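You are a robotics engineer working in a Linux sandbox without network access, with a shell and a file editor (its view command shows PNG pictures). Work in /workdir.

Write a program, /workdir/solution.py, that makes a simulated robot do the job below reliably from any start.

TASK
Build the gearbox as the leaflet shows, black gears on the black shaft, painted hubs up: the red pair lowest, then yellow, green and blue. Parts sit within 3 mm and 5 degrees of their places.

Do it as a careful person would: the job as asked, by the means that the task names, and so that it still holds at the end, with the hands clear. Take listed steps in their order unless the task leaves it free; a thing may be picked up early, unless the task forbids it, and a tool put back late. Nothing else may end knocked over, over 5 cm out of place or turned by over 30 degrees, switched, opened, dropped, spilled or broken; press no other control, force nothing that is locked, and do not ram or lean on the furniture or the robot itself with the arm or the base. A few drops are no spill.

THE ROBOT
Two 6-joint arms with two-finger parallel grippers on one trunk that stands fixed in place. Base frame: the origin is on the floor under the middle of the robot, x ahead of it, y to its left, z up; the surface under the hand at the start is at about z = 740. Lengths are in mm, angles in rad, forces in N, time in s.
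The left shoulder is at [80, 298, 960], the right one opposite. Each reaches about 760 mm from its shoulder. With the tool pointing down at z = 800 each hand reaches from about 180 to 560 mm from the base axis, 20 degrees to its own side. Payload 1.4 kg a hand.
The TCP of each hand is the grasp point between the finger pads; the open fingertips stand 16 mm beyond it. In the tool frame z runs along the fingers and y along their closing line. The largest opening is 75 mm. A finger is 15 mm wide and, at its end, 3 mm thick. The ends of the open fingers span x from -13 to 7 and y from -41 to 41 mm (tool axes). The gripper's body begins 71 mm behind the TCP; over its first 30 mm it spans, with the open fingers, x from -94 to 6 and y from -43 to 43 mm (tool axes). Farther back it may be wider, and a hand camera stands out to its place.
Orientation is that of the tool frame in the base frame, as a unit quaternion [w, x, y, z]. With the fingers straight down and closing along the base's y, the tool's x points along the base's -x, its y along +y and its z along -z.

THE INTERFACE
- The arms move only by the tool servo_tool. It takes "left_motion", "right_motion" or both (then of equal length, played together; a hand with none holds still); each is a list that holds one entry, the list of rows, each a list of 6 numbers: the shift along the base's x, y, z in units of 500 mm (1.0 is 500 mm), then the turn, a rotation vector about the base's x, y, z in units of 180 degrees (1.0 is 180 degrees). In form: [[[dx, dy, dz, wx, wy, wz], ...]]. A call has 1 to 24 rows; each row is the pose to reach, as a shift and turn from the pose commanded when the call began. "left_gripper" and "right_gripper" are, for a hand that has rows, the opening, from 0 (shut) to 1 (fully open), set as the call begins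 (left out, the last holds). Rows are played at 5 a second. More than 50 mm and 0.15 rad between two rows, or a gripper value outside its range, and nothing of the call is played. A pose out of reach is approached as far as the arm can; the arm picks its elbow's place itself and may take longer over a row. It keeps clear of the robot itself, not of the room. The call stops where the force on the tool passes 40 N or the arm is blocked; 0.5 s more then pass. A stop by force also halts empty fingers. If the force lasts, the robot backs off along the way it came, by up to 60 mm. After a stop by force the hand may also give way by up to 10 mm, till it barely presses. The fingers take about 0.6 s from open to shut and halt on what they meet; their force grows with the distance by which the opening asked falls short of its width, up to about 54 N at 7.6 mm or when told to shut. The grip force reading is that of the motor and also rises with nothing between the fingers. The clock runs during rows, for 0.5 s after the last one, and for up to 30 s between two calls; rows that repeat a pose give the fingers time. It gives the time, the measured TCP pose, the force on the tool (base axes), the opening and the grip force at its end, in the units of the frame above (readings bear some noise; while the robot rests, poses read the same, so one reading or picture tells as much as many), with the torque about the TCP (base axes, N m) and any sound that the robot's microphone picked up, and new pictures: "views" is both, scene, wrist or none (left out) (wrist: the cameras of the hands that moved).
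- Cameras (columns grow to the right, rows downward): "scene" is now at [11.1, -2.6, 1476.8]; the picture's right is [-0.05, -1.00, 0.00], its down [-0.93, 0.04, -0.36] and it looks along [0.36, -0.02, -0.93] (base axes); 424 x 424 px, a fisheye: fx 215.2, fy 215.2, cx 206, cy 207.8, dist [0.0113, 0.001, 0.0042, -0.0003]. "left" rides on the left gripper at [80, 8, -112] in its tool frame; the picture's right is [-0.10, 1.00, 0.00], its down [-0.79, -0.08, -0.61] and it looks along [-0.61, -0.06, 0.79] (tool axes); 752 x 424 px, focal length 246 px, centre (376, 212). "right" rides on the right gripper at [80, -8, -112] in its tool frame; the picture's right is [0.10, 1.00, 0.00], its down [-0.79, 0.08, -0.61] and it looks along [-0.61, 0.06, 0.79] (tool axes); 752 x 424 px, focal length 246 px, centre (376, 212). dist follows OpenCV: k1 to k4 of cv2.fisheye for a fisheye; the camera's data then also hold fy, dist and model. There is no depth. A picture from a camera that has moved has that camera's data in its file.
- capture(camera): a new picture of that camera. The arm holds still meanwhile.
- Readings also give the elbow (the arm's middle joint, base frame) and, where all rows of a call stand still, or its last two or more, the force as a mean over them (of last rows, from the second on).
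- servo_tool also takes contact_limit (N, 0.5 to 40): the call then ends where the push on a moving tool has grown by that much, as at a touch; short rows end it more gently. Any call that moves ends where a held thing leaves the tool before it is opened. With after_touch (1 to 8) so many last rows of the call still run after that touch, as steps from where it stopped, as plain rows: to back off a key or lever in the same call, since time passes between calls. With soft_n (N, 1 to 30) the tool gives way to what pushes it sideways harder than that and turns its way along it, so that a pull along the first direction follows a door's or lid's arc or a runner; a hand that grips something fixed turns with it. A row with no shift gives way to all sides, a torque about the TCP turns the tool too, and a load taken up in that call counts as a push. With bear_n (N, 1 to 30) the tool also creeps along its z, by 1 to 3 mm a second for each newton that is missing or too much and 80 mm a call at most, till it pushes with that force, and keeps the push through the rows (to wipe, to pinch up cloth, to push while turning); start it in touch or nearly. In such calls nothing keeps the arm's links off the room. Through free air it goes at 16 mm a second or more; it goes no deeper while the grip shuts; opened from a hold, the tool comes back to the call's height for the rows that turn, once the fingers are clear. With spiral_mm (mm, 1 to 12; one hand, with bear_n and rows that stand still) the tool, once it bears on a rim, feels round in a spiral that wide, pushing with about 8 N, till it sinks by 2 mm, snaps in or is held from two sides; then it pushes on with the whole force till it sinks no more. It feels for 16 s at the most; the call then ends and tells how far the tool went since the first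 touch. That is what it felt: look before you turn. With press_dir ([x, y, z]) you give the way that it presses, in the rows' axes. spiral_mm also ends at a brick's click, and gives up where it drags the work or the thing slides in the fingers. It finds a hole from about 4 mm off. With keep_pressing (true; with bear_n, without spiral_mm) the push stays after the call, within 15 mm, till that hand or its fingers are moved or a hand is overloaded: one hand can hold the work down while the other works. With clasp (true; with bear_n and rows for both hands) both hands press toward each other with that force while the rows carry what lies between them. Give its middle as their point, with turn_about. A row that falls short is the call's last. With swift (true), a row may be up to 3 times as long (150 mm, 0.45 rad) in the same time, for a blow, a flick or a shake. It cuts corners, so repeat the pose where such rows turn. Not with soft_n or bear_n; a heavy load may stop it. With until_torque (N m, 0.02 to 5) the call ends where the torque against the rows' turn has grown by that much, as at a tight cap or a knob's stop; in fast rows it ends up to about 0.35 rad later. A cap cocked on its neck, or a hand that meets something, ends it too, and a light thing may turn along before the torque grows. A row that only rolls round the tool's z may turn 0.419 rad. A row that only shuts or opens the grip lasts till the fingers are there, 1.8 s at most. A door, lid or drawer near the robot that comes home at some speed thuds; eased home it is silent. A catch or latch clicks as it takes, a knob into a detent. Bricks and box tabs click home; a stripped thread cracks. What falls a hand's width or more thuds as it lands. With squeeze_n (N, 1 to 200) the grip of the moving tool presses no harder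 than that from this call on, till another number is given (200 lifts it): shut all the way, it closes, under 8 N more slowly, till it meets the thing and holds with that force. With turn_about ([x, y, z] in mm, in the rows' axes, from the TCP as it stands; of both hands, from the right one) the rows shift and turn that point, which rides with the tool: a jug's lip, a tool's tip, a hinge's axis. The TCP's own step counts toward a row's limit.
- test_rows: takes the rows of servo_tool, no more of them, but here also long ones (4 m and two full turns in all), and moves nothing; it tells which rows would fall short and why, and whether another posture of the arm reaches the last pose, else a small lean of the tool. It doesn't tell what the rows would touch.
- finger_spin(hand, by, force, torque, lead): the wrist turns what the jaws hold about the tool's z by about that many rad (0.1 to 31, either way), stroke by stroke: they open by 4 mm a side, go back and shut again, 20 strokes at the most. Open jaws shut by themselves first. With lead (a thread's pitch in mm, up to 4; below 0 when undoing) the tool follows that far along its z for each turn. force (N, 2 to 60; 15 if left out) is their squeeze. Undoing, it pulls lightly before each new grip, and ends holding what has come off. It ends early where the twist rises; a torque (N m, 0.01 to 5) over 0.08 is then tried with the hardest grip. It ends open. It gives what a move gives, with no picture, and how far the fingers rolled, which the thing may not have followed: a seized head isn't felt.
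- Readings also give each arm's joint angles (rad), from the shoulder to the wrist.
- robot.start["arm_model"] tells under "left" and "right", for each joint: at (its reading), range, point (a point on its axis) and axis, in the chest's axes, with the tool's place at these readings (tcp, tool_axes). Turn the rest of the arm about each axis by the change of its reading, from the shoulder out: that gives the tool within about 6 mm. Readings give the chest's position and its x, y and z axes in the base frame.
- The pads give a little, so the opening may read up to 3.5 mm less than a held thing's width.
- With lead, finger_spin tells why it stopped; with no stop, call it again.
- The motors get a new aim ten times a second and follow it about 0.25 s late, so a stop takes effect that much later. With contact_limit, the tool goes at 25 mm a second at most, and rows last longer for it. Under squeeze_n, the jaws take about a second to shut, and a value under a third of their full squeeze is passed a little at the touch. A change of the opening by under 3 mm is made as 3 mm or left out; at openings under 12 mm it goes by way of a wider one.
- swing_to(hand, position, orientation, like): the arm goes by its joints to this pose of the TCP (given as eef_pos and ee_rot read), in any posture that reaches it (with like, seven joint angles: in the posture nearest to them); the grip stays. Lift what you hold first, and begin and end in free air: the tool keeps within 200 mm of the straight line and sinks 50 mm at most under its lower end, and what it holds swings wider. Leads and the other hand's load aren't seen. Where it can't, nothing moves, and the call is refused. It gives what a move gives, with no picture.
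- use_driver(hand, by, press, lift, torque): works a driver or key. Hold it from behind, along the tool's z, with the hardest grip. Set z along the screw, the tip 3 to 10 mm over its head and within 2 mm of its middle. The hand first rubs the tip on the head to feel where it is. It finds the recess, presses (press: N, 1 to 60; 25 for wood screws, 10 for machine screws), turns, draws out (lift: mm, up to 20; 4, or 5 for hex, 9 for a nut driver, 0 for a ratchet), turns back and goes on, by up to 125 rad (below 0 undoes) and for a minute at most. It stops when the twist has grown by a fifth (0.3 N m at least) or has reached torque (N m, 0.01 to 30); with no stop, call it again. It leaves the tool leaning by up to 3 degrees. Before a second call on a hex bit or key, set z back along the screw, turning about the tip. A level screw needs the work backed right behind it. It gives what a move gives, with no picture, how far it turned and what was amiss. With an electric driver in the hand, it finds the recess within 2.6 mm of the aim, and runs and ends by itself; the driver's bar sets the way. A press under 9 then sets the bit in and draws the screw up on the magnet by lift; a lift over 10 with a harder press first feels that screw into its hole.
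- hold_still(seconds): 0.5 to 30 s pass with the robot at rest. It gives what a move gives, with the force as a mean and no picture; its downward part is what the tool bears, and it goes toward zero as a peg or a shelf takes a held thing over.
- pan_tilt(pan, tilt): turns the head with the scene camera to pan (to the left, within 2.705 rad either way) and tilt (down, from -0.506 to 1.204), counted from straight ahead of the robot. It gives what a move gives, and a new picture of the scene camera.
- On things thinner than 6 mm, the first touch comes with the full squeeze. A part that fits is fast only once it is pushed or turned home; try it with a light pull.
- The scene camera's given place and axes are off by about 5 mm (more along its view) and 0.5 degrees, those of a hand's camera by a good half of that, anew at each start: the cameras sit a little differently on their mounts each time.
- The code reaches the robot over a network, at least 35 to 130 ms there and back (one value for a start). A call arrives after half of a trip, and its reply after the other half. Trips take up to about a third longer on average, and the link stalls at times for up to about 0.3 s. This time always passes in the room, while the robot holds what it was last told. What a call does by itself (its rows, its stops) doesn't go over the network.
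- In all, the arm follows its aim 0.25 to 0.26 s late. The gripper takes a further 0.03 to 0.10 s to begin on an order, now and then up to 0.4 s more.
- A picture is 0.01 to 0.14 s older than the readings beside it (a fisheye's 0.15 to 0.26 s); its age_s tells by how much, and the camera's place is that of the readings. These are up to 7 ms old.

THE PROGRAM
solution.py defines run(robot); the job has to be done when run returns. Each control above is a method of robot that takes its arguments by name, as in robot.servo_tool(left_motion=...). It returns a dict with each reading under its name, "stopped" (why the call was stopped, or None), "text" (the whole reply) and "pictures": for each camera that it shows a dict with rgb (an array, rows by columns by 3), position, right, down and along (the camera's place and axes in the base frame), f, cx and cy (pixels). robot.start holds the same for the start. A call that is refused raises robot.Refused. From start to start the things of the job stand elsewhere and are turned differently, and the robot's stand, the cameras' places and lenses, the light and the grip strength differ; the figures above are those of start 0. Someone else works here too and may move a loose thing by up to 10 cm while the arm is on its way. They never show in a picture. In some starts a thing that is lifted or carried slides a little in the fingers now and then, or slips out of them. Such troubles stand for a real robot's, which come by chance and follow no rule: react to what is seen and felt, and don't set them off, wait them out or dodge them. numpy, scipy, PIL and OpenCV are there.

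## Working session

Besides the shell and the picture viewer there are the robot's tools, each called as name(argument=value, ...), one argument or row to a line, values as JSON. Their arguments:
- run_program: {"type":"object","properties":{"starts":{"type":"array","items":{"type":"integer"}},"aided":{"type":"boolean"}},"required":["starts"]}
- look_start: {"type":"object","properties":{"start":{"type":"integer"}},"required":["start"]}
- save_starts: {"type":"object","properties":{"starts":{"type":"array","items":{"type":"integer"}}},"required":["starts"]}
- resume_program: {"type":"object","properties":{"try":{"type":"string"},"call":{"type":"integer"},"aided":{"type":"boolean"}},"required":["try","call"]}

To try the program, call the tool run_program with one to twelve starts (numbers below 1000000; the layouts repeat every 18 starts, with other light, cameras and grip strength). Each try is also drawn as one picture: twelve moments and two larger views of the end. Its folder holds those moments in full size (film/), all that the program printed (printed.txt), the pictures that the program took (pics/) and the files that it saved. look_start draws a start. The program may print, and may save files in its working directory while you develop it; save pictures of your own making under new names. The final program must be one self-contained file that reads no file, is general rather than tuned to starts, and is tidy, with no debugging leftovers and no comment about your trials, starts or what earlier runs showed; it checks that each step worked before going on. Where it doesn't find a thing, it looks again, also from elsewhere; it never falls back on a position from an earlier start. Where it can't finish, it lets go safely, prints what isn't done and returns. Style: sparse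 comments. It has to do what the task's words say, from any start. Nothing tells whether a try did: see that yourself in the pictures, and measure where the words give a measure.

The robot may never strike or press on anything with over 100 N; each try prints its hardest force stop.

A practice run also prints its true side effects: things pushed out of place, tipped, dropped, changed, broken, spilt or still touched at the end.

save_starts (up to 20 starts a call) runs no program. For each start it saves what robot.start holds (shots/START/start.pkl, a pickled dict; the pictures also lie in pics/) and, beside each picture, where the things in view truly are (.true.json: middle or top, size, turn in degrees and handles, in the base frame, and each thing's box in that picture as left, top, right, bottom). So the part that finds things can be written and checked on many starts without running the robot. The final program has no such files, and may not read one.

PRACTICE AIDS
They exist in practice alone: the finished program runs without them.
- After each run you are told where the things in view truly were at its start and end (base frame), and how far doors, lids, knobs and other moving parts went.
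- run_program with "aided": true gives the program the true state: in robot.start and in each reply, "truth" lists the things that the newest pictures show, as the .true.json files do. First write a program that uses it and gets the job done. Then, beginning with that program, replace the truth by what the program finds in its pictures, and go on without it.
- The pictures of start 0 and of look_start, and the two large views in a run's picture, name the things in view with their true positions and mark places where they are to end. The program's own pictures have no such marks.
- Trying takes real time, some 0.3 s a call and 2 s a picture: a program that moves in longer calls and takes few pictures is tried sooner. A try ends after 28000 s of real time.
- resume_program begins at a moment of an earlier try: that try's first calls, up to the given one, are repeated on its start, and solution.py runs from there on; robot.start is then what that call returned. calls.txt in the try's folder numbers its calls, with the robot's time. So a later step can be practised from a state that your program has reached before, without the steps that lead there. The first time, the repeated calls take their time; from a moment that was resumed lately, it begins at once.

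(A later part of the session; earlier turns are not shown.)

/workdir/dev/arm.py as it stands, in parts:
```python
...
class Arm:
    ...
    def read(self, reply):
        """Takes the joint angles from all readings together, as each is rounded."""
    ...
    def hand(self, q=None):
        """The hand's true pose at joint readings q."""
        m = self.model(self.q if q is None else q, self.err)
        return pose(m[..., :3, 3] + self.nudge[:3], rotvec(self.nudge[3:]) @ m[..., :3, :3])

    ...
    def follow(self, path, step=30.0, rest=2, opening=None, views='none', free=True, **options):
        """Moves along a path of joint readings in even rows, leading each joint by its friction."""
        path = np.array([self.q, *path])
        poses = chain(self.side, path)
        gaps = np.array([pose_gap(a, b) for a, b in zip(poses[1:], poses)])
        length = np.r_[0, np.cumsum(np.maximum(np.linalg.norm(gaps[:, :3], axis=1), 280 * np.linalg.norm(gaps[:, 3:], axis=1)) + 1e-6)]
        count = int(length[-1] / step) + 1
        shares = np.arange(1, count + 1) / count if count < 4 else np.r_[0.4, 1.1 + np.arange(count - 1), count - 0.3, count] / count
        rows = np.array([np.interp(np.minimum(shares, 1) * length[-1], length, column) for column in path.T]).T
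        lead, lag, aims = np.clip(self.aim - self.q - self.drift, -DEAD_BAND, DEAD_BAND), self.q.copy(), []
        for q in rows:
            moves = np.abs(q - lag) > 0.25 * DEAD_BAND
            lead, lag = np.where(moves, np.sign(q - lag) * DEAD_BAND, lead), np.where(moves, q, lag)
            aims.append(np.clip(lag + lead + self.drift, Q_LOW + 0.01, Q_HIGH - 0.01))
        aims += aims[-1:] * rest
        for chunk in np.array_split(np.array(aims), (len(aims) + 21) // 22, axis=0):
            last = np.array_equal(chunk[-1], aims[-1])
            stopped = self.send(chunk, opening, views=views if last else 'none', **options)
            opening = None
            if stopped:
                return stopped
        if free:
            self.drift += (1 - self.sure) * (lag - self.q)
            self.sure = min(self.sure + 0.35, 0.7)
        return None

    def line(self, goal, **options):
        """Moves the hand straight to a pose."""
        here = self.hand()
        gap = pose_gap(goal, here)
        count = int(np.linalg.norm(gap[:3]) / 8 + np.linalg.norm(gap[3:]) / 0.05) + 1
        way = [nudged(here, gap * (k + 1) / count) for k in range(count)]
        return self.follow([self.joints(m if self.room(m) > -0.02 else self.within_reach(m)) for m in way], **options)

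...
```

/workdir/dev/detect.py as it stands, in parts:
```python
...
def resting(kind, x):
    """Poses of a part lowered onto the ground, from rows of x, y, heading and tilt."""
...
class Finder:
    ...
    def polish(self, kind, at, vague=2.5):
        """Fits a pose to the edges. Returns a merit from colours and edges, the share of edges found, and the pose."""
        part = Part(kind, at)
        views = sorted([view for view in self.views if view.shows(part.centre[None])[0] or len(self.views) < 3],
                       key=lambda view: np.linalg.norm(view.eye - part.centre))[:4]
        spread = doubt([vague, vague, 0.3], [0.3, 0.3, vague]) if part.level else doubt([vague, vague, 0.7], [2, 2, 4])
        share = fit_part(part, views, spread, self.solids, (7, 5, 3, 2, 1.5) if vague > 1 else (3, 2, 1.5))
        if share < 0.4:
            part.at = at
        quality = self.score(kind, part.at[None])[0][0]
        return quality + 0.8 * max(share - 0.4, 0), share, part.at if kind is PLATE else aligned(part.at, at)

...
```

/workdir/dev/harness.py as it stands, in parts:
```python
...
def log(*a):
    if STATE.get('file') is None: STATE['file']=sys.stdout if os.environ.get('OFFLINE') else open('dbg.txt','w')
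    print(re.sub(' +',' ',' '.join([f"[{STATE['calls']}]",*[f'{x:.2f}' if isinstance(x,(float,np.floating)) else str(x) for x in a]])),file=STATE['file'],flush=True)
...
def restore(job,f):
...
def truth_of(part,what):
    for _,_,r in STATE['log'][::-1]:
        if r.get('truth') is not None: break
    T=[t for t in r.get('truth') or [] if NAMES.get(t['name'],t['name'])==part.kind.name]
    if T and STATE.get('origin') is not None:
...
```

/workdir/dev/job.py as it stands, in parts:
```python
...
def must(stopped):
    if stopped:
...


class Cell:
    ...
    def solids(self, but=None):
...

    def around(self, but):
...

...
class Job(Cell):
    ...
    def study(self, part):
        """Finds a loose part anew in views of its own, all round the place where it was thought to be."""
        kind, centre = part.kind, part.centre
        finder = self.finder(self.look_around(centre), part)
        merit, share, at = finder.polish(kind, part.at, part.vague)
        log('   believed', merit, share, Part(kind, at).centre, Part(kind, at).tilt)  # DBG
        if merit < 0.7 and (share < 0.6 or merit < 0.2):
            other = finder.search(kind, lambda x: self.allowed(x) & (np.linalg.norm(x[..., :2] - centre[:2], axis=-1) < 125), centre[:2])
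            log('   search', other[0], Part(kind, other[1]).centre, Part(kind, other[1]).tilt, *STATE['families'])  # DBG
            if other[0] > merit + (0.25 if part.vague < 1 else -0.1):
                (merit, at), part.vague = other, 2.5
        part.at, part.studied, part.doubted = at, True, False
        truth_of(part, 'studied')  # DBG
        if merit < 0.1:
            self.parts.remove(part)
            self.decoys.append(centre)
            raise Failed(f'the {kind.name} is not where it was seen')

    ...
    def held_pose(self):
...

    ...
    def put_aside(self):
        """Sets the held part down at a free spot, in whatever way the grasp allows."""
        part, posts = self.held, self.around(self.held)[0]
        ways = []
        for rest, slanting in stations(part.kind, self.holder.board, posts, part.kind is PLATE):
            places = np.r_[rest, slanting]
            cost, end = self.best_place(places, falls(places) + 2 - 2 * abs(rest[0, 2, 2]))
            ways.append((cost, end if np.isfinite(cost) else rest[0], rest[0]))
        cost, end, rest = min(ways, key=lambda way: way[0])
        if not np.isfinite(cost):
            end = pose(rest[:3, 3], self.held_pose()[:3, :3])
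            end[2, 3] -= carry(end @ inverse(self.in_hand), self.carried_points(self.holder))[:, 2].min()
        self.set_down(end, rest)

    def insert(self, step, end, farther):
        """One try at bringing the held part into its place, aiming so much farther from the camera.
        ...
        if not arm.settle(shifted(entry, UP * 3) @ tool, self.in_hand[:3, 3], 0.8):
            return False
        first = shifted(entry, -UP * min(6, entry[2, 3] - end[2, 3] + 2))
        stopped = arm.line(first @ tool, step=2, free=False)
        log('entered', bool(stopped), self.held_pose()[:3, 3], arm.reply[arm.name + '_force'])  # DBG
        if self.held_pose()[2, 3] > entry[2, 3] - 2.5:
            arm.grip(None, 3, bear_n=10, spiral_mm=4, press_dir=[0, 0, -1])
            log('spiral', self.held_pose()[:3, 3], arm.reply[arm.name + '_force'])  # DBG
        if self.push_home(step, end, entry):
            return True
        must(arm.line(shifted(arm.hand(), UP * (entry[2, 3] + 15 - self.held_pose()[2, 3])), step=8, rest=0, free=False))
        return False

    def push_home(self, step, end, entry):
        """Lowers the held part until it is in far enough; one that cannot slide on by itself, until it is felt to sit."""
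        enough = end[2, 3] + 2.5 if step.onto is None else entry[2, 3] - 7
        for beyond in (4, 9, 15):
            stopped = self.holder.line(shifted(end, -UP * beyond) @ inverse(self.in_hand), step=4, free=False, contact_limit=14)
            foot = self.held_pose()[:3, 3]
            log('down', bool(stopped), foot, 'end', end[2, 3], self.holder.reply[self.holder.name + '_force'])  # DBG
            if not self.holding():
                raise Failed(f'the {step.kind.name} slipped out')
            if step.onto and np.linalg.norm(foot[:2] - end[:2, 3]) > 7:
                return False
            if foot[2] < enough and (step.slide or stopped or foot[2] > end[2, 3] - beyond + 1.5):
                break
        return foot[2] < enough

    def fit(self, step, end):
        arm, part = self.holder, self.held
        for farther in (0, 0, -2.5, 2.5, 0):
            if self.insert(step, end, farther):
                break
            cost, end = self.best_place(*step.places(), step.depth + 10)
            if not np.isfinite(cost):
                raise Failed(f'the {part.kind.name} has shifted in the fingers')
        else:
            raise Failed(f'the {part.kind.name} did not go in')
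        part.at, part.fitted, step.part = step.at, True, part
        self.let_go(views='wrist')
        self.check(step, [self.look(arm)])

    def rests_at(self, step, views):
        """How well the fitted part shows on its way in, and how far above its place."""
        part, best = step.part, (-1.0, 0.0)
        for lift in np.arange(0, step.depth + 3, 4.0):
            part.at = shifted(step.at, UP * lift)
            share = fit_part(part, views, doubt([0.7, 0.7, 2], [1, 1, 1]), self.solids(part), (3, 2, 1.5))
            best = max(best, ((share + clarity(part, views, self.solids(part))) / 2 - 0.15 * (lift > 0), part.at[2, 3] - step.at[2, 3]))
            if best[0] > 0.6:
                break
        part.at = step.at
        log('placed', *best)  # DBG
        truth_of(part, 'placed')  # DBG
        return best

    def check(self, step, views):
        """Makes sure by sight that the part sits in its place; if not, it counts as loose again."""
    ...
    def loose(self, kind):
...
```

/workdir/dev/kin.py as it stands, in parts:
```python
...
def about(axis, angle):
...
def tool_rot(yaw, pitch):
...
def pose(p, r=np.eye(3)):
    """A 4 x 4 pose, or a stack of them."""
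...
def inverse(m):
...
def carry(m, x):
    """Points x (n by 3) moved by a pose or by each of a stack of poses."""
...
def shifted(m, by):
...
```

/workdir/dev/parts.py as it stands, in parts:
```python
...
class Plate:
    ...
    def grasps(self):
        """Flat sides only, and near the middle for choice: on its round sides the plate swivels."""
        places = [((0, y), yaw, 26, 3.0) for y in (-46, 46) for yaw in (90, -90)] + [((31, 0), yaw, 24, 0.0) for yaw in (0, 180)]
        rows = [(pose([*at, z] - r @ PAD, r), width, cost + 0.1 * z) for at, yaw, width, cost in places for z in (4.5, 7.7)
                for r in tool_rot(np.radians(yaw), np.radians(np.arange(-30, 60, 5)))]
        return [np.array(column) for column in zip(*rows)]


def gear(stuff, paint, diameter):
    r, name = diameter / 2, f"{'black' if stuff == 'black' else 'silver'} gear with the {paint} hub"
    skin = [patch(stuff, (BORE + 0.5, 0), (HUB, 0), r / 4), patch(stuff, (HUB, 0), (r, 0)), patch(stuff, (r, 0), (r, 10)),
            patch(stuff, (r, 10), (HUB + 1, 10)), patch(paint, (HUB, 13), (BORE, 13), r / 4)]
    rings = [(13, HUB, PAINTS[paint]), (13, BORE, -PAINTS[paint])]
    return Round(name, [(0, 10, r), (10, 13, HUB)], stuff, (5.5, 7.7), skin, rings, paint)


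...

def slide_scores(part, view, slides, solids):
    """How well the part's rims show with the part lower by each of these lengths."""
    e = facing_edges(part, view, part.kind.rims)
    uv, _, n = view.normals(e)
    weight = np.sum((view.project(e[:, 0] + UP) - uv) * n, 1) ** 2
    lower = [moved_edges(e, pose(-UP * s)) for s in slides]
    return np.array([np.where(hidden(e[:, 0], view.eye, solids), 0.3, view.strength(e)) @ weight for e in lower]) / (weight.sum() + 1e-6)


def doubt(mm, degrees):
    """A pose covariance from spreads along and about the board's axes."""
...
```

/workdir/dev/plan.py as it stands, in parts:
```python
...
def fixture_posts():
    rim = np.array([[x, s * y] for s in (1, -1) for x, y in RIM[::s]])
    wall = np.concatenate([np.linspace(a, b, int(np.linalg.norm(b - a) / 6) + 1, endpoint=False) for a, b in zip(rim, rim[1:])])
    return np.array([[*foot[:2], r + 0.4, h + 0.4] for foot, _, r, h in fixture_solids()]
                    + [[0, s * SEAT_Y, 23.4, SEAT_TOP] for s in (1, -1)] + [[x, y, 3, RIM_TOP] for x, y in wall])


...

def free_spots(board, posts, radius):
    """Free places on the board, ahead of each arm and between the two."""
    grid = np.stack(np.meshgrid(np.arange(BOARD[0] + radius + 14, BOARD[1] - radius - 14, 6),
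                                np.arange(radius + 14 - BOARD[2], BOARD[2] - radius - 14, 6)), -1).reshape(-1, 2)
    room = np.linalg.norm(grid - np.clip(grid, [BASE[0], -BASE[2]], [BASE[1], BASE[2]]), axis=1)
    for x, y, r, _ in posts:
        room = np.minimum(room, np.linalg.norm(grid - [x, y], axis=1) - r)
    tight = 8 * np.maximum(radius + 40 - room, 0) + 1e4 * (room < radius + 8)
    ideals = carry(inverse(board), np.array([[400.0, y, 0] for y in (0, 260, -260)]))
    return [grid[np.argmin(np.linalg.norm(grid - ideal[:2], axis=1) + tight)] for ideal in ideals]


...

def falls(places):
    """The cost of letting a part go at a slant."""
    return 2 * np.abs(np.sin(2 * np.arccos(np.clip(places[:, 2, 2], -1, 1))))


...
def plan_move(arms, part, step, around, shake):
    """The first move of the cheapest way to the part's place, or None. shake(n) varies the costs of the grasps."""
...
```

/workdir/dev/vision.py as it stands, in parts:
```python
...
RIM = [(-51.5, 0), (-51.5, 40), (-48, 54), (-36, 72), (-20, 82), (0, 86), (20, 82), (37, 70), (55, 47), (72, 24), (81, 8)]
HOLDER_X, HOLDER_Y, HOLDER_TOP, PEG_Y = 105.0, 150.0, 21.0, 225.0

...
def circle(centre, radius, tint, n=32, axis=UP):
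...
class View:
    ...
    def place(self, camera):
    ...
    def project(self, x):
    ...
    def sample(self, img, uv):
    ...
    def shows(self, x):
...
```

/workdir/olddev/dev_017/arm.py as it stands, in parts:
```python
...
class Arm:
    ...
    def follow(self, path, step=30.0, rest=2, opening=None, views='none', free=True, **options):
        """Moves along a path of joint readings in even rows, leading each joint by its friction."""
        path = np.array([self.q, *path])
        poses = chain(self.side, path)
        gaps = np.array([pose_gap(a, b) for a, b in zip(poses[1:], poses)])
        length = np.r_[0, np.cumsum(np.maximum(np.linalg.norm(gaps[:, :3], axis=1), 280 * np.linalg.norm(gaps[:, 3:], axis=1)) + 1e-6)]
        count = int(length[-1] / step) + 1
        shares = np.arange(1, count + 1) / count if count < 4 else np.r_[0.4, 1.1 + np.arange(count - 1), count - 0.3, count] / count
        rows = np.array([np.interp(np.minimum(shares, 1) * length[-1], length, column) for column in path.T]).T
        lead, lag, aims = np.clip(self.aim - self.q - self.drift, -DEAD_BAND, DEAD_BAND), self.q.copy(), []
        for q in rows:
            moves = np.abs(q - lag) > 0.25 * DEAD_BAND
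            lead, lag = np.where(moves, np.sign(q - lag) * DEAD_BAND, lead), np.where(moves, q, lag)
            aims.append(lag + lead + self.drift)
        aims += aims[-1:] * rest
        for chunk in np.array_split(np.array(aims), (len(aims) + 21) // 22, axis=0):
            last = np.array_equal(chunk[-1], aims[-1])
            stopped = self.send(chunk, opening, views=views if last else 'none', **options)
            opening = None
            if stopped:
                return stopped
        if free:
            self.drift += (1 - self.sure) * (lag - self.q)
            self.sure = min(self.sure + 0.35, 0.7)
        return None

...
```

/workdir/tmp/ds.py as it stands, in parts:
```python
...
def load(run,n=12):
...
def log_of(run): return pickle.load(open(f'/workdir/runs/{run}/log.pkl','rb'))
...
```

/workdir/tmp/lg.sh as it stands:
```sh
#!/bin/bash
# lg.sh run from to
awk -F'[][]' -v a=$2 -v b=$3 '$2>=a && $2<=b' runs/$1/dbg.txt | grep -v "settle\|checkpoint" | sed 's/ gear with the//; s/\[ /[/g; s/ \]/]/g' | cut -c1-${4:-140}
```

View /workdir/tmp/a.png

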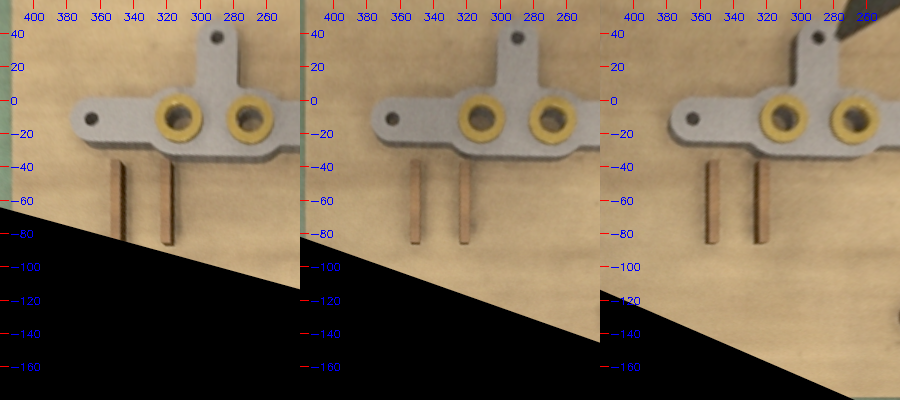

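```bash
cd /workdir; tmp/lg.sh 023_start30 674 690 130; cat > tmp/t.py <<'E'
import sys; sys.path.insert(0,'/workdir/tmp')
from ds import *
L=log_of('023_start30')
for n,kw,r in L[683:]:
    k=[k for k in kw if 'motion' in k]
    print(r['call'],n,k,len(kw[k[0]][0]) if k else '',np.delete(r['left_joint angles'],2),np.delete(r['right_joint angles'],2),r['stopped'])
d=pickle.load(open('runs/023_start30/cp_686.pkl','rb'))
for a in d['arms']: print(a['q'],a['aim'],a['drift'],a['adrift'])
for p in d['parts'][-3:]: print(p[0],p[1]['at'][:3,3])
L=log_of('023_start21')
for n,kw,r in L[109:111]: print(r['text'][:300])
E
python3 tmp/t.py; tmp/lg.sh 023_start21 100 112
```

```text
[674] FAILED the end plate has shifted in the fingers
[679] in hand 0.71 tilt 3.98 slid 0.00 share 0.51 [0.1 -0.19 -0.07] [-0.43 0.05 -0.06]
[681] set down [13.75 309.66 29.6] [-13. 299. 50.91]
[683] ===== end plate [-13. 299. 5.] 0.00
[683] plan left cost 12.27 pick 0.65 pitch 0.00 width 26 own 5.57 via None
[685] sight -0.87 share 0.10 seen 1.94 [0. 0. 0.]
[685] FAILED the end plate has moved
[685] ===== end plate [-13. 299. 5.] 0.00
[686] FAILED row 1 steps farther than a row can; nothing moved
[686] ===== end plate [-13. 299. 5.] 0.00
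[687] FAILED row 1 steps farther than a row can; nothing moved
683 servo_tool ['left_motion'] 7 [-0.22  1.15  0.9   1.54  0.45 -2.05] [-0.55  0.1   1.75  1.36  1.57 -0.01] None
684 servo_tool ['left_motion'] 7 [-0.26  0.73  1.29  1.52  0.45 -2.05] [-0.55  0.1   1.75  1.36  1.57 -0.01] None
685 servo_tool ['left_motion'] 5 [-0.11  0.88  1.02  1.53  0.72 -2.06] [-0.55  0.1   1.75  1.36  1.57 -0.01] None
686 servo_tool ['left_motion'] 20 [0.43 0.71 1.14 1.38 1.68 0.11] [-0.55  0.1   1.75  1.36  1.57 -0.01] None
687 servo_tool ['left_motion'] 5 [0.43 0.73 1.11 1.31 1.68 0.17] [-0.55  0.1   1.75  1.36  1.57 -0.01] None
[0.43 0.72 1.14 1.38 1.68 0.11] [0.44 0.71 1.13 1.38 1.69 0.12] [-0.    0.   -0.    0.2  -0.01 -0.14] False
[-0.55  0.1   1.75  1.35  1.58  0.  ] [-0.55  0.1   1.75  1.36  1.57 -0.01] [-0.  0. -0. -0.  0. -0.] False
dowel pin [  0. -74.  81.]
black gear with the red hub [ 0. 21. 35.]
dowel pin [ 0. 74. 81.]
clock: 281.1
left_eef_pos: [292.0, 305.6, 900.1]
left_ee_rot: [0.319, 0.151, 0.917, -0.184]
left_force: [0.6, 0.6, 0.6]
left_mean force: [0.75, 0.34, 0.08]
left_moment: [0.0, 0.03, 0.0]
left_gripper_width: 38.1
left_finger_force: 0.1
left_joint angles: [-0.38, -0.374, 0.0, 2.545, 0.543, 0.929, -0.56
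clock: 282.7
left_eef_pos: [287.0, 304.0, 840.3]
left_ee_rot: [0.316, 0.151, 0.918, -0.186]
left_force: [-0.8, 0.4, -0.1]
left_moment: [-0.01, 0.05, 0.04]
left_gripper_width: 38.1
left_finger_force: 0.0
left_joint angles: [-0.382, -0.225, 0.0, 2.721, 0.227, 0.927, -0.565]
left_elbow: [24.0, 286.0, 1
[101] entered False [-0.31 -20.57 30.76] [0.6, 0.7, 0.6]
[102] down False [-0.7 -20.97 12.41] end 14.00 [-0.5, -0.2, 5.3]
[104] placed 0.76 0.04
[104] truth placed [0. 0. -0.5] [0]
[104] ===== black red hub [-212.08 239.46 -1.5] 90.00
[108] believed -0.26 0.00 [-212.08 239.46 -1.5] 90.00
[108] search 0.17 [-222.81 244.63 -1.5] 90.00 35:0.07/0.00 90:0.17/0.05 145:0.07/0.00 180:0.04/0.00
[108] truth studied [9.8 -1.6 -7.] [180]
[108] plan left cost 4.31 pick 0.37 pitch -45.00 width 25.00 own 0.02 via [0. 0. 1. -141.5 164.5 0.]
[109] sight 0.00 share 0.00 seen 0.00 [0. 0. 0.]
[110] FAILED the arm was stopped (out of reach)
[110] ===== black red hub [-222.81 244.63 -1.5] 90.00
```

```bash
cd /workdir; cat > tmp/ed.py <<'E'
def sub(f,a,b,n=1):
    f='/workdir/dev/'+f+'.py'
    s=open(f).read(); assert s.count(a)==n,(f,a,s.count(a)); open(f,'w').write(s.replace(a,b))
def between(f,a,b,new):
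    f='/workdir/dev/'+f+'.py'
    s=open(f).read(); assert s.count(a)==1,(f,a,s.count(a)); i=s.index(a); j=s.index(b,i); open(f,'w').write(s[:i]+new+s[j:])
E
cd tmp; python3 - <<'E'
from ed import *
sub('arm',"aims.append(np.clip(lag + lead + self.drift, Q_LOW + 0.01, Q_HIGH - 0.01))","aims.append(lag + lead + self.drift)")
sub('arm',"        for q in rows:\n","        for q in np.clip(rows, Q_LOW + 0.02 - self.drift, Q_HIGH - 0.02 - self.drift):\n")
sub('arm',"            self.drift += (1 - self.sure) * (lag - self.q)\n","            self.drift = np.clip(self.drift + (1 - self.sure) * (lag - self.q), -0.08, 0.08)\n")
between('parts','''        """Flat sides only''','''

def gear(''','''        """Only across its arm: on its round sides the plate swivels, and held by an end it droops."""
        rows = [(pose([31, 0, z] - r @ PAD, r), 24, 0.1 * z) for yaw in (0, np.pi) for z in (4.5, 7.7)
                for r in tool_rot(yaw, np.radians(np.arange(-30, 60, 5)))]
        return [np.array(column) for column in zip(*rows)]
''')
sub('plan',"""                    + [[0, s * SEAT_Y, 23.4, SEAT_TOP] for s in (1, -1)] + [[x, y, 3, RIM_TOP] for x, y in wall])""",
"""                    + [[0, s * SEAT_Y, 23.4, SEAT_TOP] for s in (1, -1)] + [[x, y, 3, RIM_TOP] for x, y in wall]
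                    + [[x, y, 4, 6] for x in range(-82, -35, 11) for y in RAILS_Y])""")
sub('vision',"HOLDER_X, HOLDER_Y, HOLDER_TOP, PEG_Y = 105.0, 150.0, 21.0, 225.0","HOLDER_X, HOLDER_Y, HOLDER_TOP, PEG_Y, RAILS_Y = 105.0, 150.0, 21.0, 225.0, (321.0, 352.0)")
between('plan','def free_spots(','def falls(','''def free_spots(board, posts, discs):
    """Free places on the board for a footprint of discs (x, y, radius): between the arms and ahead of each."""
    grid = np.stack(np.meshgrid(np.arange(BOARD[0], BOARD[1], 6), np.arange(-BOARD[2], BOARD[2], 6)), -1).reshape(-1, 2)
    x = grid[:, None] + discs[:, :2]
    inside = (np.minimum(x - [BOARD[0], -BOARD[2]], [BOARD[1], BOARD[2]] - x).min(-1) - discs[:, 2]).min(1) > 11
    grid, x = grid[inside], x[inside]
    room = np.linalg.norm(x - np.clip(x, [BASE[0], -BASE[2]], [BASE[1], BASE[2]]), axis=-1)
    for post in posts:
        room = np.minimum(room, np.hypot(x[..., 0] - post[0], x[..., 1] - post[1]) - post[2])
    room = (room - discs[:, 2]).min(1)
    tight = 8 * np.maximum(40 - room, 0) + 1e4 * (room < 8)
    ideals = carry(inverse(board), np.array([[400.0, y, 0] for y in (0, 260, -260)]))
    return [grid[np.argmin(np.linalg.norm(grid - ideal[:2], axis=1) + tight)] for ideal in ideals]


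def stations(kind, board, posts, level_only):
    """Ways to set a part down for a new grasp: its poses at rest, and slanting ones from which it falls that way."""
    turns, out = np.radians(np.arange(0, 360, 15.0)), []
    if kind is PLATE:
        for turn in about(UP, turns[::2]):
            discs = np.array([[*(turn @ foot)[:2], r] for foot, _, r, _ in kind.solids()[::2]])
            out += [(pose([[*spot, 0]], turn),) * 2 for spot in free_spots(board, posts, discs)[:2]]
        return out
    for spot in free_spots(board, posts, np.array([[0, 0, max(kind.radius, kind.height / 2)]])):
        def poses(headings, tilts):
            return resting(kind, np.array([[*spot, h + half, np.radians(-t if half else t)] for h in headings for t in tilts for half in (0, np.pi)]))

        out.append((poses(turns[:12], [0]), poses(turns, [1] if kind.long else [10, 20, 30])))
        if not level_only:
            out += [(poses([h], [90]), poses([h], [78, 102])) for h in turns[::3]]
    return out


''')
sub('job',"stations(part.kind, self.holder.board, posts, part.kind is PLATE)","stations(part.kind, self.holder.board, posts, False)")
sub('job',"        if merit < 0.7 and (share < 0.6 or merit < 0.2):","        if kind is PLATE or (merit < 0.7 and (share < 0.6 or merit < 0.2)):")
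sub('job',"""                (merit, at), part.vague = other, 2.5
        part.at, part.studied, part.doubted = at, True, False
""","""                (merit, at), part.vague = other, 2.5
        part.at, part.studied, part.doubted = at, True, False
        part.vague = min(part.vague, 1.5 if merit > 0.4 else 2.5)
""")
sub('detect',"doubt([vague, vague, 0.3], [0.3, 0.3, vague])","doubt([vague, vague, 0.5], [0.3, 0.3, vague])")
sub('job',"for farther in (0, 0, -2.5, 2.5, 0):","for farther in (0, -1.5, -4, 2.5, -6.5, 0):")
sub('job',"""        if self.push_home(step, end, entry):
            return True
        must(arm.line(shifted(arm.hand(), UP * (entry[2, 3] + 15 - self.held_pose()[2, 3])), step=8, rest=0, free=False))
""","""        if self.on_line(entry) and self.push_home(step, end, entry):
            return True
        must(arm.line(shifted(arm.hand(), UP * (entry[2, 3] + 15 - self.held_pose()[2, 3])), step=8, rest=0, free=False))
""")
sub('job',"""    def push_home(self, step, end, entry):""","""    def on_line(self, place):
        return np.linalg.norm(self.held_pose()[:2, 3] - place[:2, 3]) < 8

    def push_home(self, step, end, entry):""")
sub('job',"            if step.onto and np.linalg.norm(foot[:2] - end[:2, 3]) > 7:","            if not self.on_line(end):")
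sub('job',"""        part.at = step.at
        log('placed', *best)  # DBG
        truth_of(part, 'placed')  # DBG
        return best
""","""        part.at = step.at
        filled = min(hole_brightness(step.at[:3, 3] + UP * step.depth, views) / 0.48, 1) if part.kind is DOWEL else 1
        log('placed', *best, filled)  # DBG
        truth_of(part, 'placed')  # DBG
        return best[0] * filled ** 2, best[1]
""")
sub('parts',"def slide_scores(",'''def hole_brightness(hole, views):
    """How bright a pillar's hole is beside its rim: an empty one is dark."""
    rings = [[np.median(view.sample(view.img, view.project(circle(hole, r, ANY, 12)[:, 0]))) for r in (1.5, 7.5)]
             for view in views if view.shows(hole[None])[0]]
    return np.mean([inner / (outer + 1) for inner, outer in rings] or [1])


def slide_scores(''')
E
cd ..; cat > tmp/t.py <<'E'
import sys,time; sys.path.insert(0,'/workdir/tmp')
from ds import *
import pickle
class R: start=pickle.load(open(sorted(glob.glob('/workdir/shots/*/start.pkl'))[0],'rb')); Refused=Exception
def lastcp(run,call):
    return max((f for f in glob.glob(f'runs/{run}/cp_*.pkl') if int(f.split('cp_')[1][:-4])<=call),key=lambda f:int(f.split('cp_')[1][:-4]))
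for run,call,dy in (('023_start31',372,0),('023_start31',372,-50),('023_start29',406,0),('023_start22',401,0),('023_start21',417,0)):
    job=Job(R); restore(job,lastcp(run,call))
    for a in job.arms: a.board=shifted(a.board,[0,dy,0])
    p=job.loose(PLATE)[0]; print(run,job.arms[0].board[:3,3]); 
    for k in range(4):
        t=time.time(); m=plan_move(job.arms,p,job.steps[-1],job.around(p),lambda n:0)
        if m is None or m.rest is None: break
        print('   heading',np.degrees(np.arctan2(m.rest[1,0],m.rest[0,0])),time.time()-t); p.at=m.rest
E
python3 tmp/t.py
```

```text
023_start31 [511. -97. 754.]
[371] plan left cost 5.27 pick 0.20 pitch 5.00 width 24 own 0.77 via [ 0. 0. 1. -144. 120. 0.]
   heading 0.0 2.2442941665649414
[371] plan right cost 1.75 pick 0.13 pitch 25.00 width 24 own 0.77 via None
023_start31 [ 511. -147.  754.]
[371] plan left cost 5.17 pick 0.13 pitch 0.00 width 24 own 0.77 via [ 0. 0. 1. -66. 162. 0.]
   heading 89.99999999999999 1.9025416374206543
[371] plan right cost 1.69 pick 0.10 pitch 20.00 width 24 own 0.77 via None
023_start29 [526. -49. 754.]
[406] plan left cost 2.45 pick 0.52 pitch 40.00 width 24 own 0.77 via None
023_start22 [580.  20. 754.]
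[401] plan left cost 3.97 pick 0.47 pitch 40.00 width 24 own 0.77 via None
023_start21 [529.  59. 754.]
[417] plan left cost 1.33 pick 0.31 pitch 30.00 width 24 own 0.45 via None
```

run_program(
  starts=[30,31,24,26,32,35,20,27],
  aided=true,
)

```text
start 30: the program ran to its end; ended at 922 s after 390 calls; force stops 0; side effects: none; picture: runs/024_start30/film.png
truly, at the start (base frame, mm): ball bearing middle [358.0, 46.0, 759.0], turned 48.0 degrees; main shaft middle [624.0, 60.0, 804.0], turned -90.0 degrees; thrust washer middle [624.0, 135.0, 763.0], turned -90.0 degrees; dowel pin middle [433.0, 170.0, 765.0], turned -71.0 degrees; ball bearing middle [519.0, -343.0, 759.0], turned -150.0 degrees; output shaft middle [624.0, -240.0, 801.0], turned -90.0 degrees; thrust washer middle [624.0, -315.0, 763.0], turned -90.0 degrees; dowel pin middle [643.0, -360.0, 765.0], turned -86.0 degrees; smallest black gear middle [639.0, 269.0, 760.0], turned 118.0 degrees; largest silver gear middle [328.0, -270.0, 757.0], turned 65.0 degrees; small black gear middle [424.0, 130.0, 760.0], turned 58.0 degrees; large silver gear middle [454.0, -439.0, 760.0], turned 23.0 degrees; large black gear middle [403.0, -21.0, 760.0], turned -125.0 degrees; small silver gear middle [334.0, -372.0, 758.0], turned -79.0 degrees; largest black gear middle [543.0, 94.0, 760.0], turned -124.0 degrees; smallest silver gear middle [350.0, -89.0, 760.0], turned -112.0 degrees
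truly, at the end (base frame, mm): ball bearing middle [519.0, -69.0, 783.0], turned -85.0 degrees; main shaft middle [519.0, -69.0, 818.0], turned -110.0 degrees; thrust washer middle [520.0, -69.0, 842.0], turned -110.0 degrees; output shaft middle [519.0, -111.0, 815.0], turned -70.0 degrees; thrust washer middle [519.0, -111.0, 842.0], turned -70.0 degrees; dowel pin middle [519.0, -164.0, 846.0], turned -70.0 degrees; smallest black gear middle [520.0, -69.0, 795.0], turned 107.0 degrees; largest silver gear middle [519.0, -111.0, 795.0], turned 138.0 degrees; small black gear middle [520.0, -69.0, 808.0], turned 97.0 degrees; large silver gear middle [519.0, -111.0, 808.0], turned 109.0 degrees; large black gear middle [520.0, -69.0, 821.0], turned -97.0 degrees; small silver gear middle [519.0, -111.0, 821.0], turned -17.0 degrees; largest black gear middle [520.0, -69.0, 834.0], turned -133.0 degrees; smallest silver gear middle [519.0, -111.0, 834.0], turned -86.0 degrees; shift drum middle [569.0, -90.0, 814.0], turned 35.0 degrees; end plate middle [540.0, -90.0, 851.0], turned -90.0 degrees
The gearbox is built.

start 31: the program ran to its end; ended at 919 s after 412 calls; force stops 0; side effects: none; picture: runs/024_start31/film.png
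truly, at the start (base frame, mm): ball bearing middle [521.0, 94.0, 759.0], turned -28.0 degrees; main shaft middle [624.0, 60.0, 804.0], turned -90.0 degrees; dowel pin middle [377.0, 21.0, 765.0], turned -159.0 degrees; ball bearing middle [462.0, -241.0, 759.0], turned 30.0 degrees; output shaft middle [624.0, -240.0, 801.0], turned -90.0 degrees; thrust washer middle [624.0, -315.0, 763.0], turned -90.0 degrees; dowel pin middle [480.0, -450.0, 765.0], turned 8.0 degrees; smallest black gear middle [572.0, 103.0, 760.0], turned 10.0 degrees; largest silver gear middle [538.0, -432.0, 760.0], turned 164.0 degrees; small black gear middle [640.0, 216.0, 760.0], turned -88.0 degrees; large silver gear middle [404.0, -80.0, 760.0], turned 147.0 degrees; large black gear middle [458.0, 57.0, 760.0], turned 12.0 degrees; small silver gear middle [531.0, -230.0, 760.0], turned -176.0 degrees; largest black gear middle [332.0, 165.0, 757.0], turned -66.0 degrees; smallest silver gear middle [444.0, -323.0, 760.0], turned 114.0 degrees; shift drum middle [354.0, -337.0, 799.0], turned -76.0 degrees
truly, at the end (base frame, mm): ball bearing middle [519.0, -69.0, 783.0], turned -44.0 degrees; main shaft middle [519.0, -69.0, 818.0], turned -110.0 degrees; thrust washer middle [519.0, -69.0, 842.0], turned -111.0 degrees; output shaft middle [519.0, -111.0, 815.0], turned -81.0 degrees; thrust washer middle [519.0, -110.0, 842.0], turned -70.0 degrees; dowel pin middle [519.0, -164.0, 846.0], turned 44.0 degrees; smallest black gear middle [519.0, -69.0, 795.0], turned 16.0 degrees; largest silver gear middle [519.0, -111.0, 795.0], turned -109.0 degrees; small black gear middle [519.0, -69.0, 808.0], turned -96.0 degrees; large silver gear middle [519.0, -110.0, 808.0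], turned -176.0 degrees; large black gear middle [519.0, -69.0, 821.0], turned 20.0 degrees; small silver gear middle [519.0, -110.0, 821.0], turned -58.0 degrees; largest black gear middle [519.0, -69.0, 834.0], turned -22.0 degrees; smallest silver gear middle [519.0, -110.0, 834.0], turned 171.0 degrees; shift drum middle [569.0, -90.0, 815.0], turned -56.0 degrees; end plate middle [540.0, -89.0, 851.0], turned -90.0 degrees
The gearbox is built.

start 24: the program ran to its end; ended at 1007 s after 441 calls; force stops 0; side effects: none; picture: runs/024_start24/film.png
truly, at the start (base frame, mm): ball bearing middle [540.0, 303.0, 759.0], turned -39.0 degrees; main shaft middle [624.0, 210.0, 804.0], turned -90.0 degrees; thrust washer middle [624.0, 285.0, 763.0], turned -90.0 degrees; dowel pin middle [420.0, 187.0, 765.0], turned -110.0 degrees; ball bearing middle [482.0, -284.0, 759.0], turned 64.0 degrees; output shaft middle [624.0, -90.0, 801.0], turned -90.0 degrees; thrust washer middle [624.0, -165.0, 763.0], turned -90.0 degrees; smallest black gear middle [589.0, 458.0, 760.0], turned -124.0 degrees; largest silver gear middle [412.0, -110.0, 760.0], turned -25.0 degrees; small black gear middle [343.0, 185.0, 760.0], turned -110.0 degrees; large silver gear middle [384.0, 19.0, 760.0], turned 68.0 degrees; large black gear middle [553.0, 216.0, 760.0], turned -5.0 degrees; small silver gear middle [594.0, -330.0, 760.0], turned -69.0 degrees; largest black gear middle [332.0, 261.0, 757.0], turned -115.0 degrees; smallest silver gear middle [330.0, -218.0, 756.0], turned -151.0 degrees; shift drum middle [489.0, -107.0, 799.0], turned -171.0 degrees
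truly, at the end (base frame, mm): ball bearing middle [520.0, 81.0, 783.0], turned 102.0 degrees; main shaft middle [520.0, 81.0, 818.0], turned -100.0 degrees; dowel pin middle [520.0, 133.0, 846.0], turned -116.0 degrees; output shaft middle [519.0, 39.0, 815.0], turned -70.0 degrees; dowel pin middle [520.0, -14.0, 846.0], turned -159.0 degrees; smallest black gear middle [519.0, 81.0, 795.0], turned 137.0 degrees; largest silver gear middle [519.0, 39.0, 795.0], turned 2.0 degrees; small black gear middle [520.0, 80.0, 808.0], turned -146.0 degrees; large silver gear middle [519.0, 39.0, 808.0], turned 79.0 degrees; large black gear middle [520.0, 80.0, 821.0], turned -42.0 degrees; small silver gear middle [519.0, 39.0, 821.0], turned -17.0 degrees; largest black gear middle [520.0, 80.0, 834.0], turned -174.0 degrees; smallest silver gear middle [519.0, 39.0, 834.0], turned -134.0 degrees; shift drum middle [570.0, 60.0, 814.0], turned -142.0 degrees; end plate middle [540.0, 59.0, 851.0], turned -90.0 degrees
The gearbox is built.

start 26: the program ran to its end; ended at 824 s after 370 calls; force stops 0; side effects: none; picture: runs/024_start26/film.png
truly, at the start (base frame, mm): ball bearing middle [340.0, 139.0, 759.0], turned -176.0 degrees; main shaft middle [624.0, 210.0, 804.0], turned -90.0 degrees; thrust washer middle [624.0, 285.0, 763.0], turned -90.0 degrees; ball bearing middle [410.0, -119.0, 759.0], turned 154.0 degrees; output shaft middle [624.0, -90.0, 801.0], turned -90.0 degrees; dowel pin middle [479.0, -94.0, 765.0], turned -132.0 degrees; smallest black gear middle [420.0, 164.0, 760.0], turned -55.0 degrees; largest silver gear middle [443.0, -267.0, 760.0], turned -28.0 degrees; small black gear middle [500.0,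 213.0, 760.0], turned 93.0 degrees; large silver gear middle [543.0, -152.0, 760.0], turned 123.0 degrees; large black gear middle [652.0, 418.0, 760.0], turned 66.0 degrees; small silver gear middle [352.0, -197.0, 760.0], turned -92.0 degrees; largest black gear middle [476.0, 276.0, 760.0], turned 17.0 degrees; smallest silver gear middle [374.0, -15.0, 760.0], turned -19.0 degrees; shift drum middle [573.0, -294.0, 799.0], turned 147.0 degrees; end plate middle [459.0, 411.0, 770.0], turned 0.0 degrees
truly, at the end (base frame, mm): main shaft middle [519.0, 81.0, 818.0], turned -110.0 degrees; dowel pin middle [520.0, 134.0, 846.0], turned 37.0 degrees; output shaft middle [519.0, 39.0, 815.0], turned -71.0 degrees; dowel pin middle [519.0, -14.0, 846.0], turned -125.0 degrees; smallest black gear middle [519.0, 81.0, 795.0], turned -116.0 degrees; largest silver gear middle [519.0, 39.0, 795.0], turned 36.0 degrees; small black gear middle [519.0, 82.0, 808.0], turned 42.0 degrees; large silver gear middle [519.0, 39.0, 808.0], turned -178.0 degrees; large black gear middle [519.0, 81.0, 821.0], turned 2.0 degrees; small silver gear middle [520.0, 39.0, 821.0], turned -63.0 degrees; largest black gear middle [519.0, 81.0, 834.0], turned -32.0 degrees; smallest silver gear middle [520.0, 40.0, 834.0], turned -24.0 degrees; shift drum middle [569.0, 60.0, 814.0], turned -174.0 degrees; end plate middle [541.0, 60.0, 851.0], turned -90.0 degrees
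The gearbox is built.

start 32: the program ran to its end; ended at 883 s after 396 calls; force stops 0; side effects: none; picture: runs/024_start32/film.png
truly, at the start (base frame, mm): ball bearing middle [516.0, 281.0, 759.0], turned -9.0 degrees; main shaft middle [624.0, 160.0, 804.0], turned -90.0 degrees; thrust washer middle [624.0, 235.0, 763.0], turned -90.0 degrees; dowel pin middle [441.0, 174.0, 765.0], turned -54.0 degrees; ball bearing middle [352.0, -103.0, 759.0], turned -33.0 degrees; output shaft middle [624.0, -140.0, 801.0], turned -90.0 degrees; thrust washer middle [624.0, -215.0, 763.0], turned -90.0 degrees; dowel pin middle [386.0, -174.0, 765.0], turned -145.0 degrees; smallest black gear middle [394.0, 277.0, 760.0], turned 120.0 degrees; largest silver gear middle [324.0, -197.0, 756.0], turned 127.0 degrees; small black gear middle [346.0, 216.0, 760.0], turned 104.0 degrees; large silver gear middle [351.0, -22.0, 760.0], turned 171.0 degrees; large black gear middle [543.0, 207.0, 760.0], turned -165.0 degrees; small silver gear middle [479.0, -340.0, 760.0], turned -155.0 degrees; largest black gear middle [340.0, 129.0, 760.0], turned 66.0 degrees; smallest silver gear middle [436.0, -265.0, 760.0], turned -37.0 degrees
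truly, at the end (base frame, mm): main shaft middle [519.0, 31.0, 818.0], turned -109.0 degrees; dowel pin middle [519.0, 84.0, 846.0], turned -64.0 degrees; output shaft middle [519.0, -11.0, 815.0], turned -71.0 degrees; dowel pin middle [519.0, -64.0, 846.0], turned -138.0 degrees; largest silver gear middle [519.0, -11.0, 795.0], turned -166.0 degrees; small black gear middle [520.0, 31.0, 808.0], turned 53.0 degrees; large silver gear middle [519.0, -11.0, 808.0], turned -174.0 degrees; large black gear middle [520.0, 31.0, 821.0], turned 151.0 degrees; small silver gear middle [519.0, -11.0, 821.0], turned -99.0 degrees; largest black gear middle [520.0, 31.0, 834.0], turned 48.0 degrees; smallest silver gear middle [519.0, -10.0, 834.0], turned 10.0 degrees; shift drum middle [569.0, 10.0, 814.0], turned -172.0 degrees; end plate middle [541.0, 10.0, 851.0], turned -90.0 degrees
The gearbox is built.

start 35: the program ran to its end; ended at 974 s after 422 calls; force stops 0; side effects: none; picture: runs/024_start35/film.png
truly, at the start (base frame, mm): ball bearing middle [355.0, 322.0, 759.0], turned 3.0 degrees; main shaft middle [624.0, 210.0, 804.0], turned -90.0 degrees; thrust washer middle [624.0, 285.0, 763.0], turned -90.0 degrees; dowel pin middle [392.0, 149.0, 765.0], turned 117.0 degrees; ball bearing middle [502.0, -314.0, 759.0], turned -160.0 degrees; output shaft middle [624.0, -90.0, 801.0], turned -90.0 degrees; thrust washer middle [624.0, -165.0, 763.0], turned -90.0 degrees; dowel pin middle [464.0, -181.0, 765.0], turned -98.0 degrees; smallest black gear middle [535.0, 196.0, 760.0], turned 84.0 degrees; largest silver gear middle [452.0, -239.0, 760.0], turned 171.0 degrees; small black gear middle [659.0, 381.0,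 760.0], turned 173.0 degrees; large silver gear middle [350.0, 79.0, 760.0], turned 14.0 degrees; large black gear middle [459.0, 330.0, 760.0], turned 40.0 degrees; small silver gear middle [579.0, -306.0, 760.0], turned 82.0 degrees; largest black gear middle [342.0, 181.0, 760.0], turned 103.0 degrees; smallest silver gear middle [356.0, -75.0, 760.0], turned 143.0 degrees
truly, at the end (base frame, mm): main shaft middle [520.0, 81.0, 818.0], turned -100.0 degrees; dowel pin middle [519.0, 134.0, 846.0], turned 123.0 degrees; output shaft middle [519.0, 39.0, 815.0], turned -70.0 degrees; dowel pin middle [519.0, -14.0, 846.0], turned -87.0 degrees; largest silver gear middle [519.0, 39.0, 795.0], turned -30.0 degrees; small black gear middle [520.0, 81.0, 808.0], turned 88.0 degrees; large silver gear middle [519.0, 39.0, 808.0], turned 29.0 degrees; large black gear middle [520.0, 81.0, 821.0], turned -19.0 degrees; small silver gear middle [520.0, 39.0, 821.0], turned 137.0 degrees; largest black gear middle [520.0, 81.0, 834.0], turned 82.0 degrees; smallest silver gear middle [519.0, 39.0, 834.0], turned 146.0 degrees; shift drum middle [570.0, 60.0, 814.0], turned 29.0 degrees; end plate middle [541.0, 60.0, 851.0], turned -90.0 degrees
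The gearbox is built.

start 20: the program ran to its end; ended at 880 s after 383 calls; force stops 0; side effects: none; picture: runs/024_start20/film.png
truly, at the start (base frame, mm): ball bearing middle [411.0, 108.0, 759.0], turned 87.0 degrees; main shaft middle [624.0, 160.0, 804.0], turned -90.0 degrees; thrust washer middle [624.0, 235.0, 763.0], turned -90.0 degrees; dowel pin middle [422.0, 68.0, 765.0], turned 73.0 degrees; ball bearing middle [372.0, -113.0, 759.0], turned -179.0 degrees; output shaft middle [624.0, -140.0, 801.0], turned -90.0 degrees; dowel pin middle [577.0, -262.0, 765.0], turned 51.0 degrees; smallest black gear middle [350.0, 216.0, 760.0], turned 173.0 degrees; largest silver gear middle [357.0, -312.0, 760.0], turned 165.0 degrees; small black gear middle [424.0, 175.0, 760.0], turned -111.0 degrees; large silver gear middle [658.0, -303.0, 760.0], turned 166.0 degrees; large black gear middle [638.0, 344.0, 760.0], turned 171.0 degrees; small silver gear middle [537.0, -378.0, 760.0], turned -99.0 degrees; largest black gear middle [450.0, 443.0, 755.0], turned -118.0 degrees; smallest silver gear middle [390.0, -34.0, 760.0], turned -20.0 degrees; shift drum middle [494.0, -318.0, 799.0], turned -166.0 degrees
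truly, at the end (base frame, mm): main shaft middle [519.0, 31.0, 818.0], turned -110.0 degrees; dowel pin middle [520.0, 84.0, 846.0], turned 80.0 degrees; output shaft middle [519.0, -11.0, 815.0], turned -71.0 degrees; dowel pin middle [519.0, -64.0, 846.0], turned 74.0 degrees; largest silver gear middle [519.0, -11.0, 795.0], turned -118.0 degrees; small black gear middle [520.0, 31.0, 808.0], turned -152.0 degrees; large silver gear middle [519.0, -11.0, 808.0], turned -108.0 degrees; large black gear middle [520.0, 31.0, 821.0], turned 115.0 degrees; small silver gear middle [519.0, -11.0, 821.0], turned -7.0 degrees; largest black gear middle [519.0, 31.0, 834.0], turned 134.0 degrees; smallest silver gear middle [519.0, -11.0, 834.0], turned -9.0 degrees; shift drum middle [569.0, 10.0, 814.0], turned -110.0 degrees; end plate middle [541.0, 9.0, 851.0], turned -90.0 degrees
The gearbox is built.

start 27: the program ran to its end; ended at 1427 s after 513 calls; force stops 0; side effects: none; picture: runs/024_start27/film.png
truly, at the start (base frame, mm): ball bearing middle [415.0, 136.0, 759.0], turned 14.0 degrees; main shaft middle [624.0, 110.0, 804.0], turned -90.0 degrees; dowel pin middle [475.0, 139.0, 765.0], turned -99.0 degrees; ball bearing middle [395.0, -376.0, 759.0], turned -1.0 degrees; output shaft middle [624.0, -190.0, 801.0], turned -90.0 degrees; dowel pin middle [400.0, -72.0, 765.0], turned -159.0 degrees; smallest black gear middle [302.0, 192.0, 746.0], turned 88.0 degrees; largest silver gear middle [580.0, -434.0, 760.0], turned -148.0 degrees; small black gear middle [347.0, 28.0, 760.0], turned -15.0 degrees; large silver gear middle [402.0, -208.0, 760.0], turned 168.0 degrees; large black gear middle [601.0, 293.0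, 760.0], turned -18.0 degrees; small silver gear middle [564.0, -230.0, 760.0], turned -138.0 degrees; largest black gear middle [572.0, 217.0, 760.0], turned 20.0 degrees; smallest silver gear middle [659.0, -77.0, 760.0], turned -7.0 degrees; shift drum middle [490.0, -381.0, 799.0], turned 66.0 degrees; end plate middle [459.0, 311.0, 770.0], turned 0.0 degrees
truly, at the end (base frame, mm): ball bearing middle [519.0, -19.0, 783.0], turned 17.0 degrees; main shaft middle [520.0, -18.0, 818.0], turned -100.0 degrees; thrust washer middle [624.0, 185.0, 763.0], turned -90.0 degrees; output shaft middle [521.0, -59.0, 815.0], turned -79.0 degrees; thrust washer middle [624.0, -265.0, 763.0], turned -90.0 degrees; dowel pin middle [400.0, -72.0, 765.0], turned -159.0 degrees; smallest black gear middle [519.0, -19.0, 795.0], turned -53.0 degrees; largest silver gear middle [520.0, -60.0, 795.0], turned -77.0 degrees; small black gear middle [520.0, -18.0, 808.0], turned -27.0 degrees; large silver gear middle [520.0, -59.0, 808.0], turned -143.0 degrees; large black gear middle [520.0, -18.0, 821.0], turned -66.0 degrees; small silver gear middle [521.0, -59.0, 821.0], turned -87.0 degrees; largest black gear middle [520.0, -17.0, 834.0], turned -9.0 degrees; smallest silver gear middle [521.0, -58.0, 834.0], turned 4.0 degrees; shift drum middle [415.0, -355.0, 768.0], turned 106.0 degrees; end plate middle [459.0, 311.0, 770.0], turned 0.0 degrees
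Not fitted: silver gear with the blue hub, thrust washer, thrust washer, shift drum, dowel pin, dowel pin, end plate
```

```bash
cd /workdir; cat > tmp/fl.sh <<'E'
#!/bin/bash
for r in "$@"; do echo "== $r spirals $(grep -c spiral runs/$r/dbg.txt)"; grep "FAILED\|left the tool\|Trace" runs/$r/dbg.txt | sed 's/ gear with the//; s/\[ /[/g; s/ \]/]/g; s/the arm was stopped//' | cut -c1-90; done
E
tmp/fl.sh $(cd runs; ls -d 024_*)
```

```text
== 024_start20 spirals 1
== 024_start24 spirals 3
[128] FAILED the silver red hub has moved
== 024_start26 spirals 0
== 024_start27 spirals 0
[18] FAILED the ball bearing has moved
[98] FAILED the black red hub is not where it was seen
[124] FAILED  (out of reach)
[129] FAILED the black red hub is not where it was seen
[369] FAILED the silver blue hub is not in its place
[372] FAILED the silver blue hub is not where it was seen
[392] FAILED no silver blue hub is in sight
[415] FAILED the silver blue hub is not where it was seen
[435] FAILED no silver blue hub is in sight
[458] FAILED the silver blue hub is not where it was seen
[478] FAILED no silver blue hub is in sight
[499] FAILED the fingers missed the silver blue hub
[511] FAILED the fingers missed the silver blue hub
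== 024_start30 spirals 1
[186] FAILED the fingers missed the black green hub
== 024_start31 spirals 3
== 024_start32 spirals 0
[19] FAILED the ball bearing has moved
== 024_start35 spirals 1
[18] FAILED the ball bearing has moved
[29] STOPPED stopped in row 5 (left hand): the held thing left the tool; the commanded pos
[29] FAILED  (stopped in row 5 (left hand): the held thing left the tool; the commanded po
[140] STOPPED stopped in row 10 (right hand): the held thing left the tool; the commanded 
[140] FAILED  (stopped in row 10 (right hand): the held thing left the tool; the commanded
```

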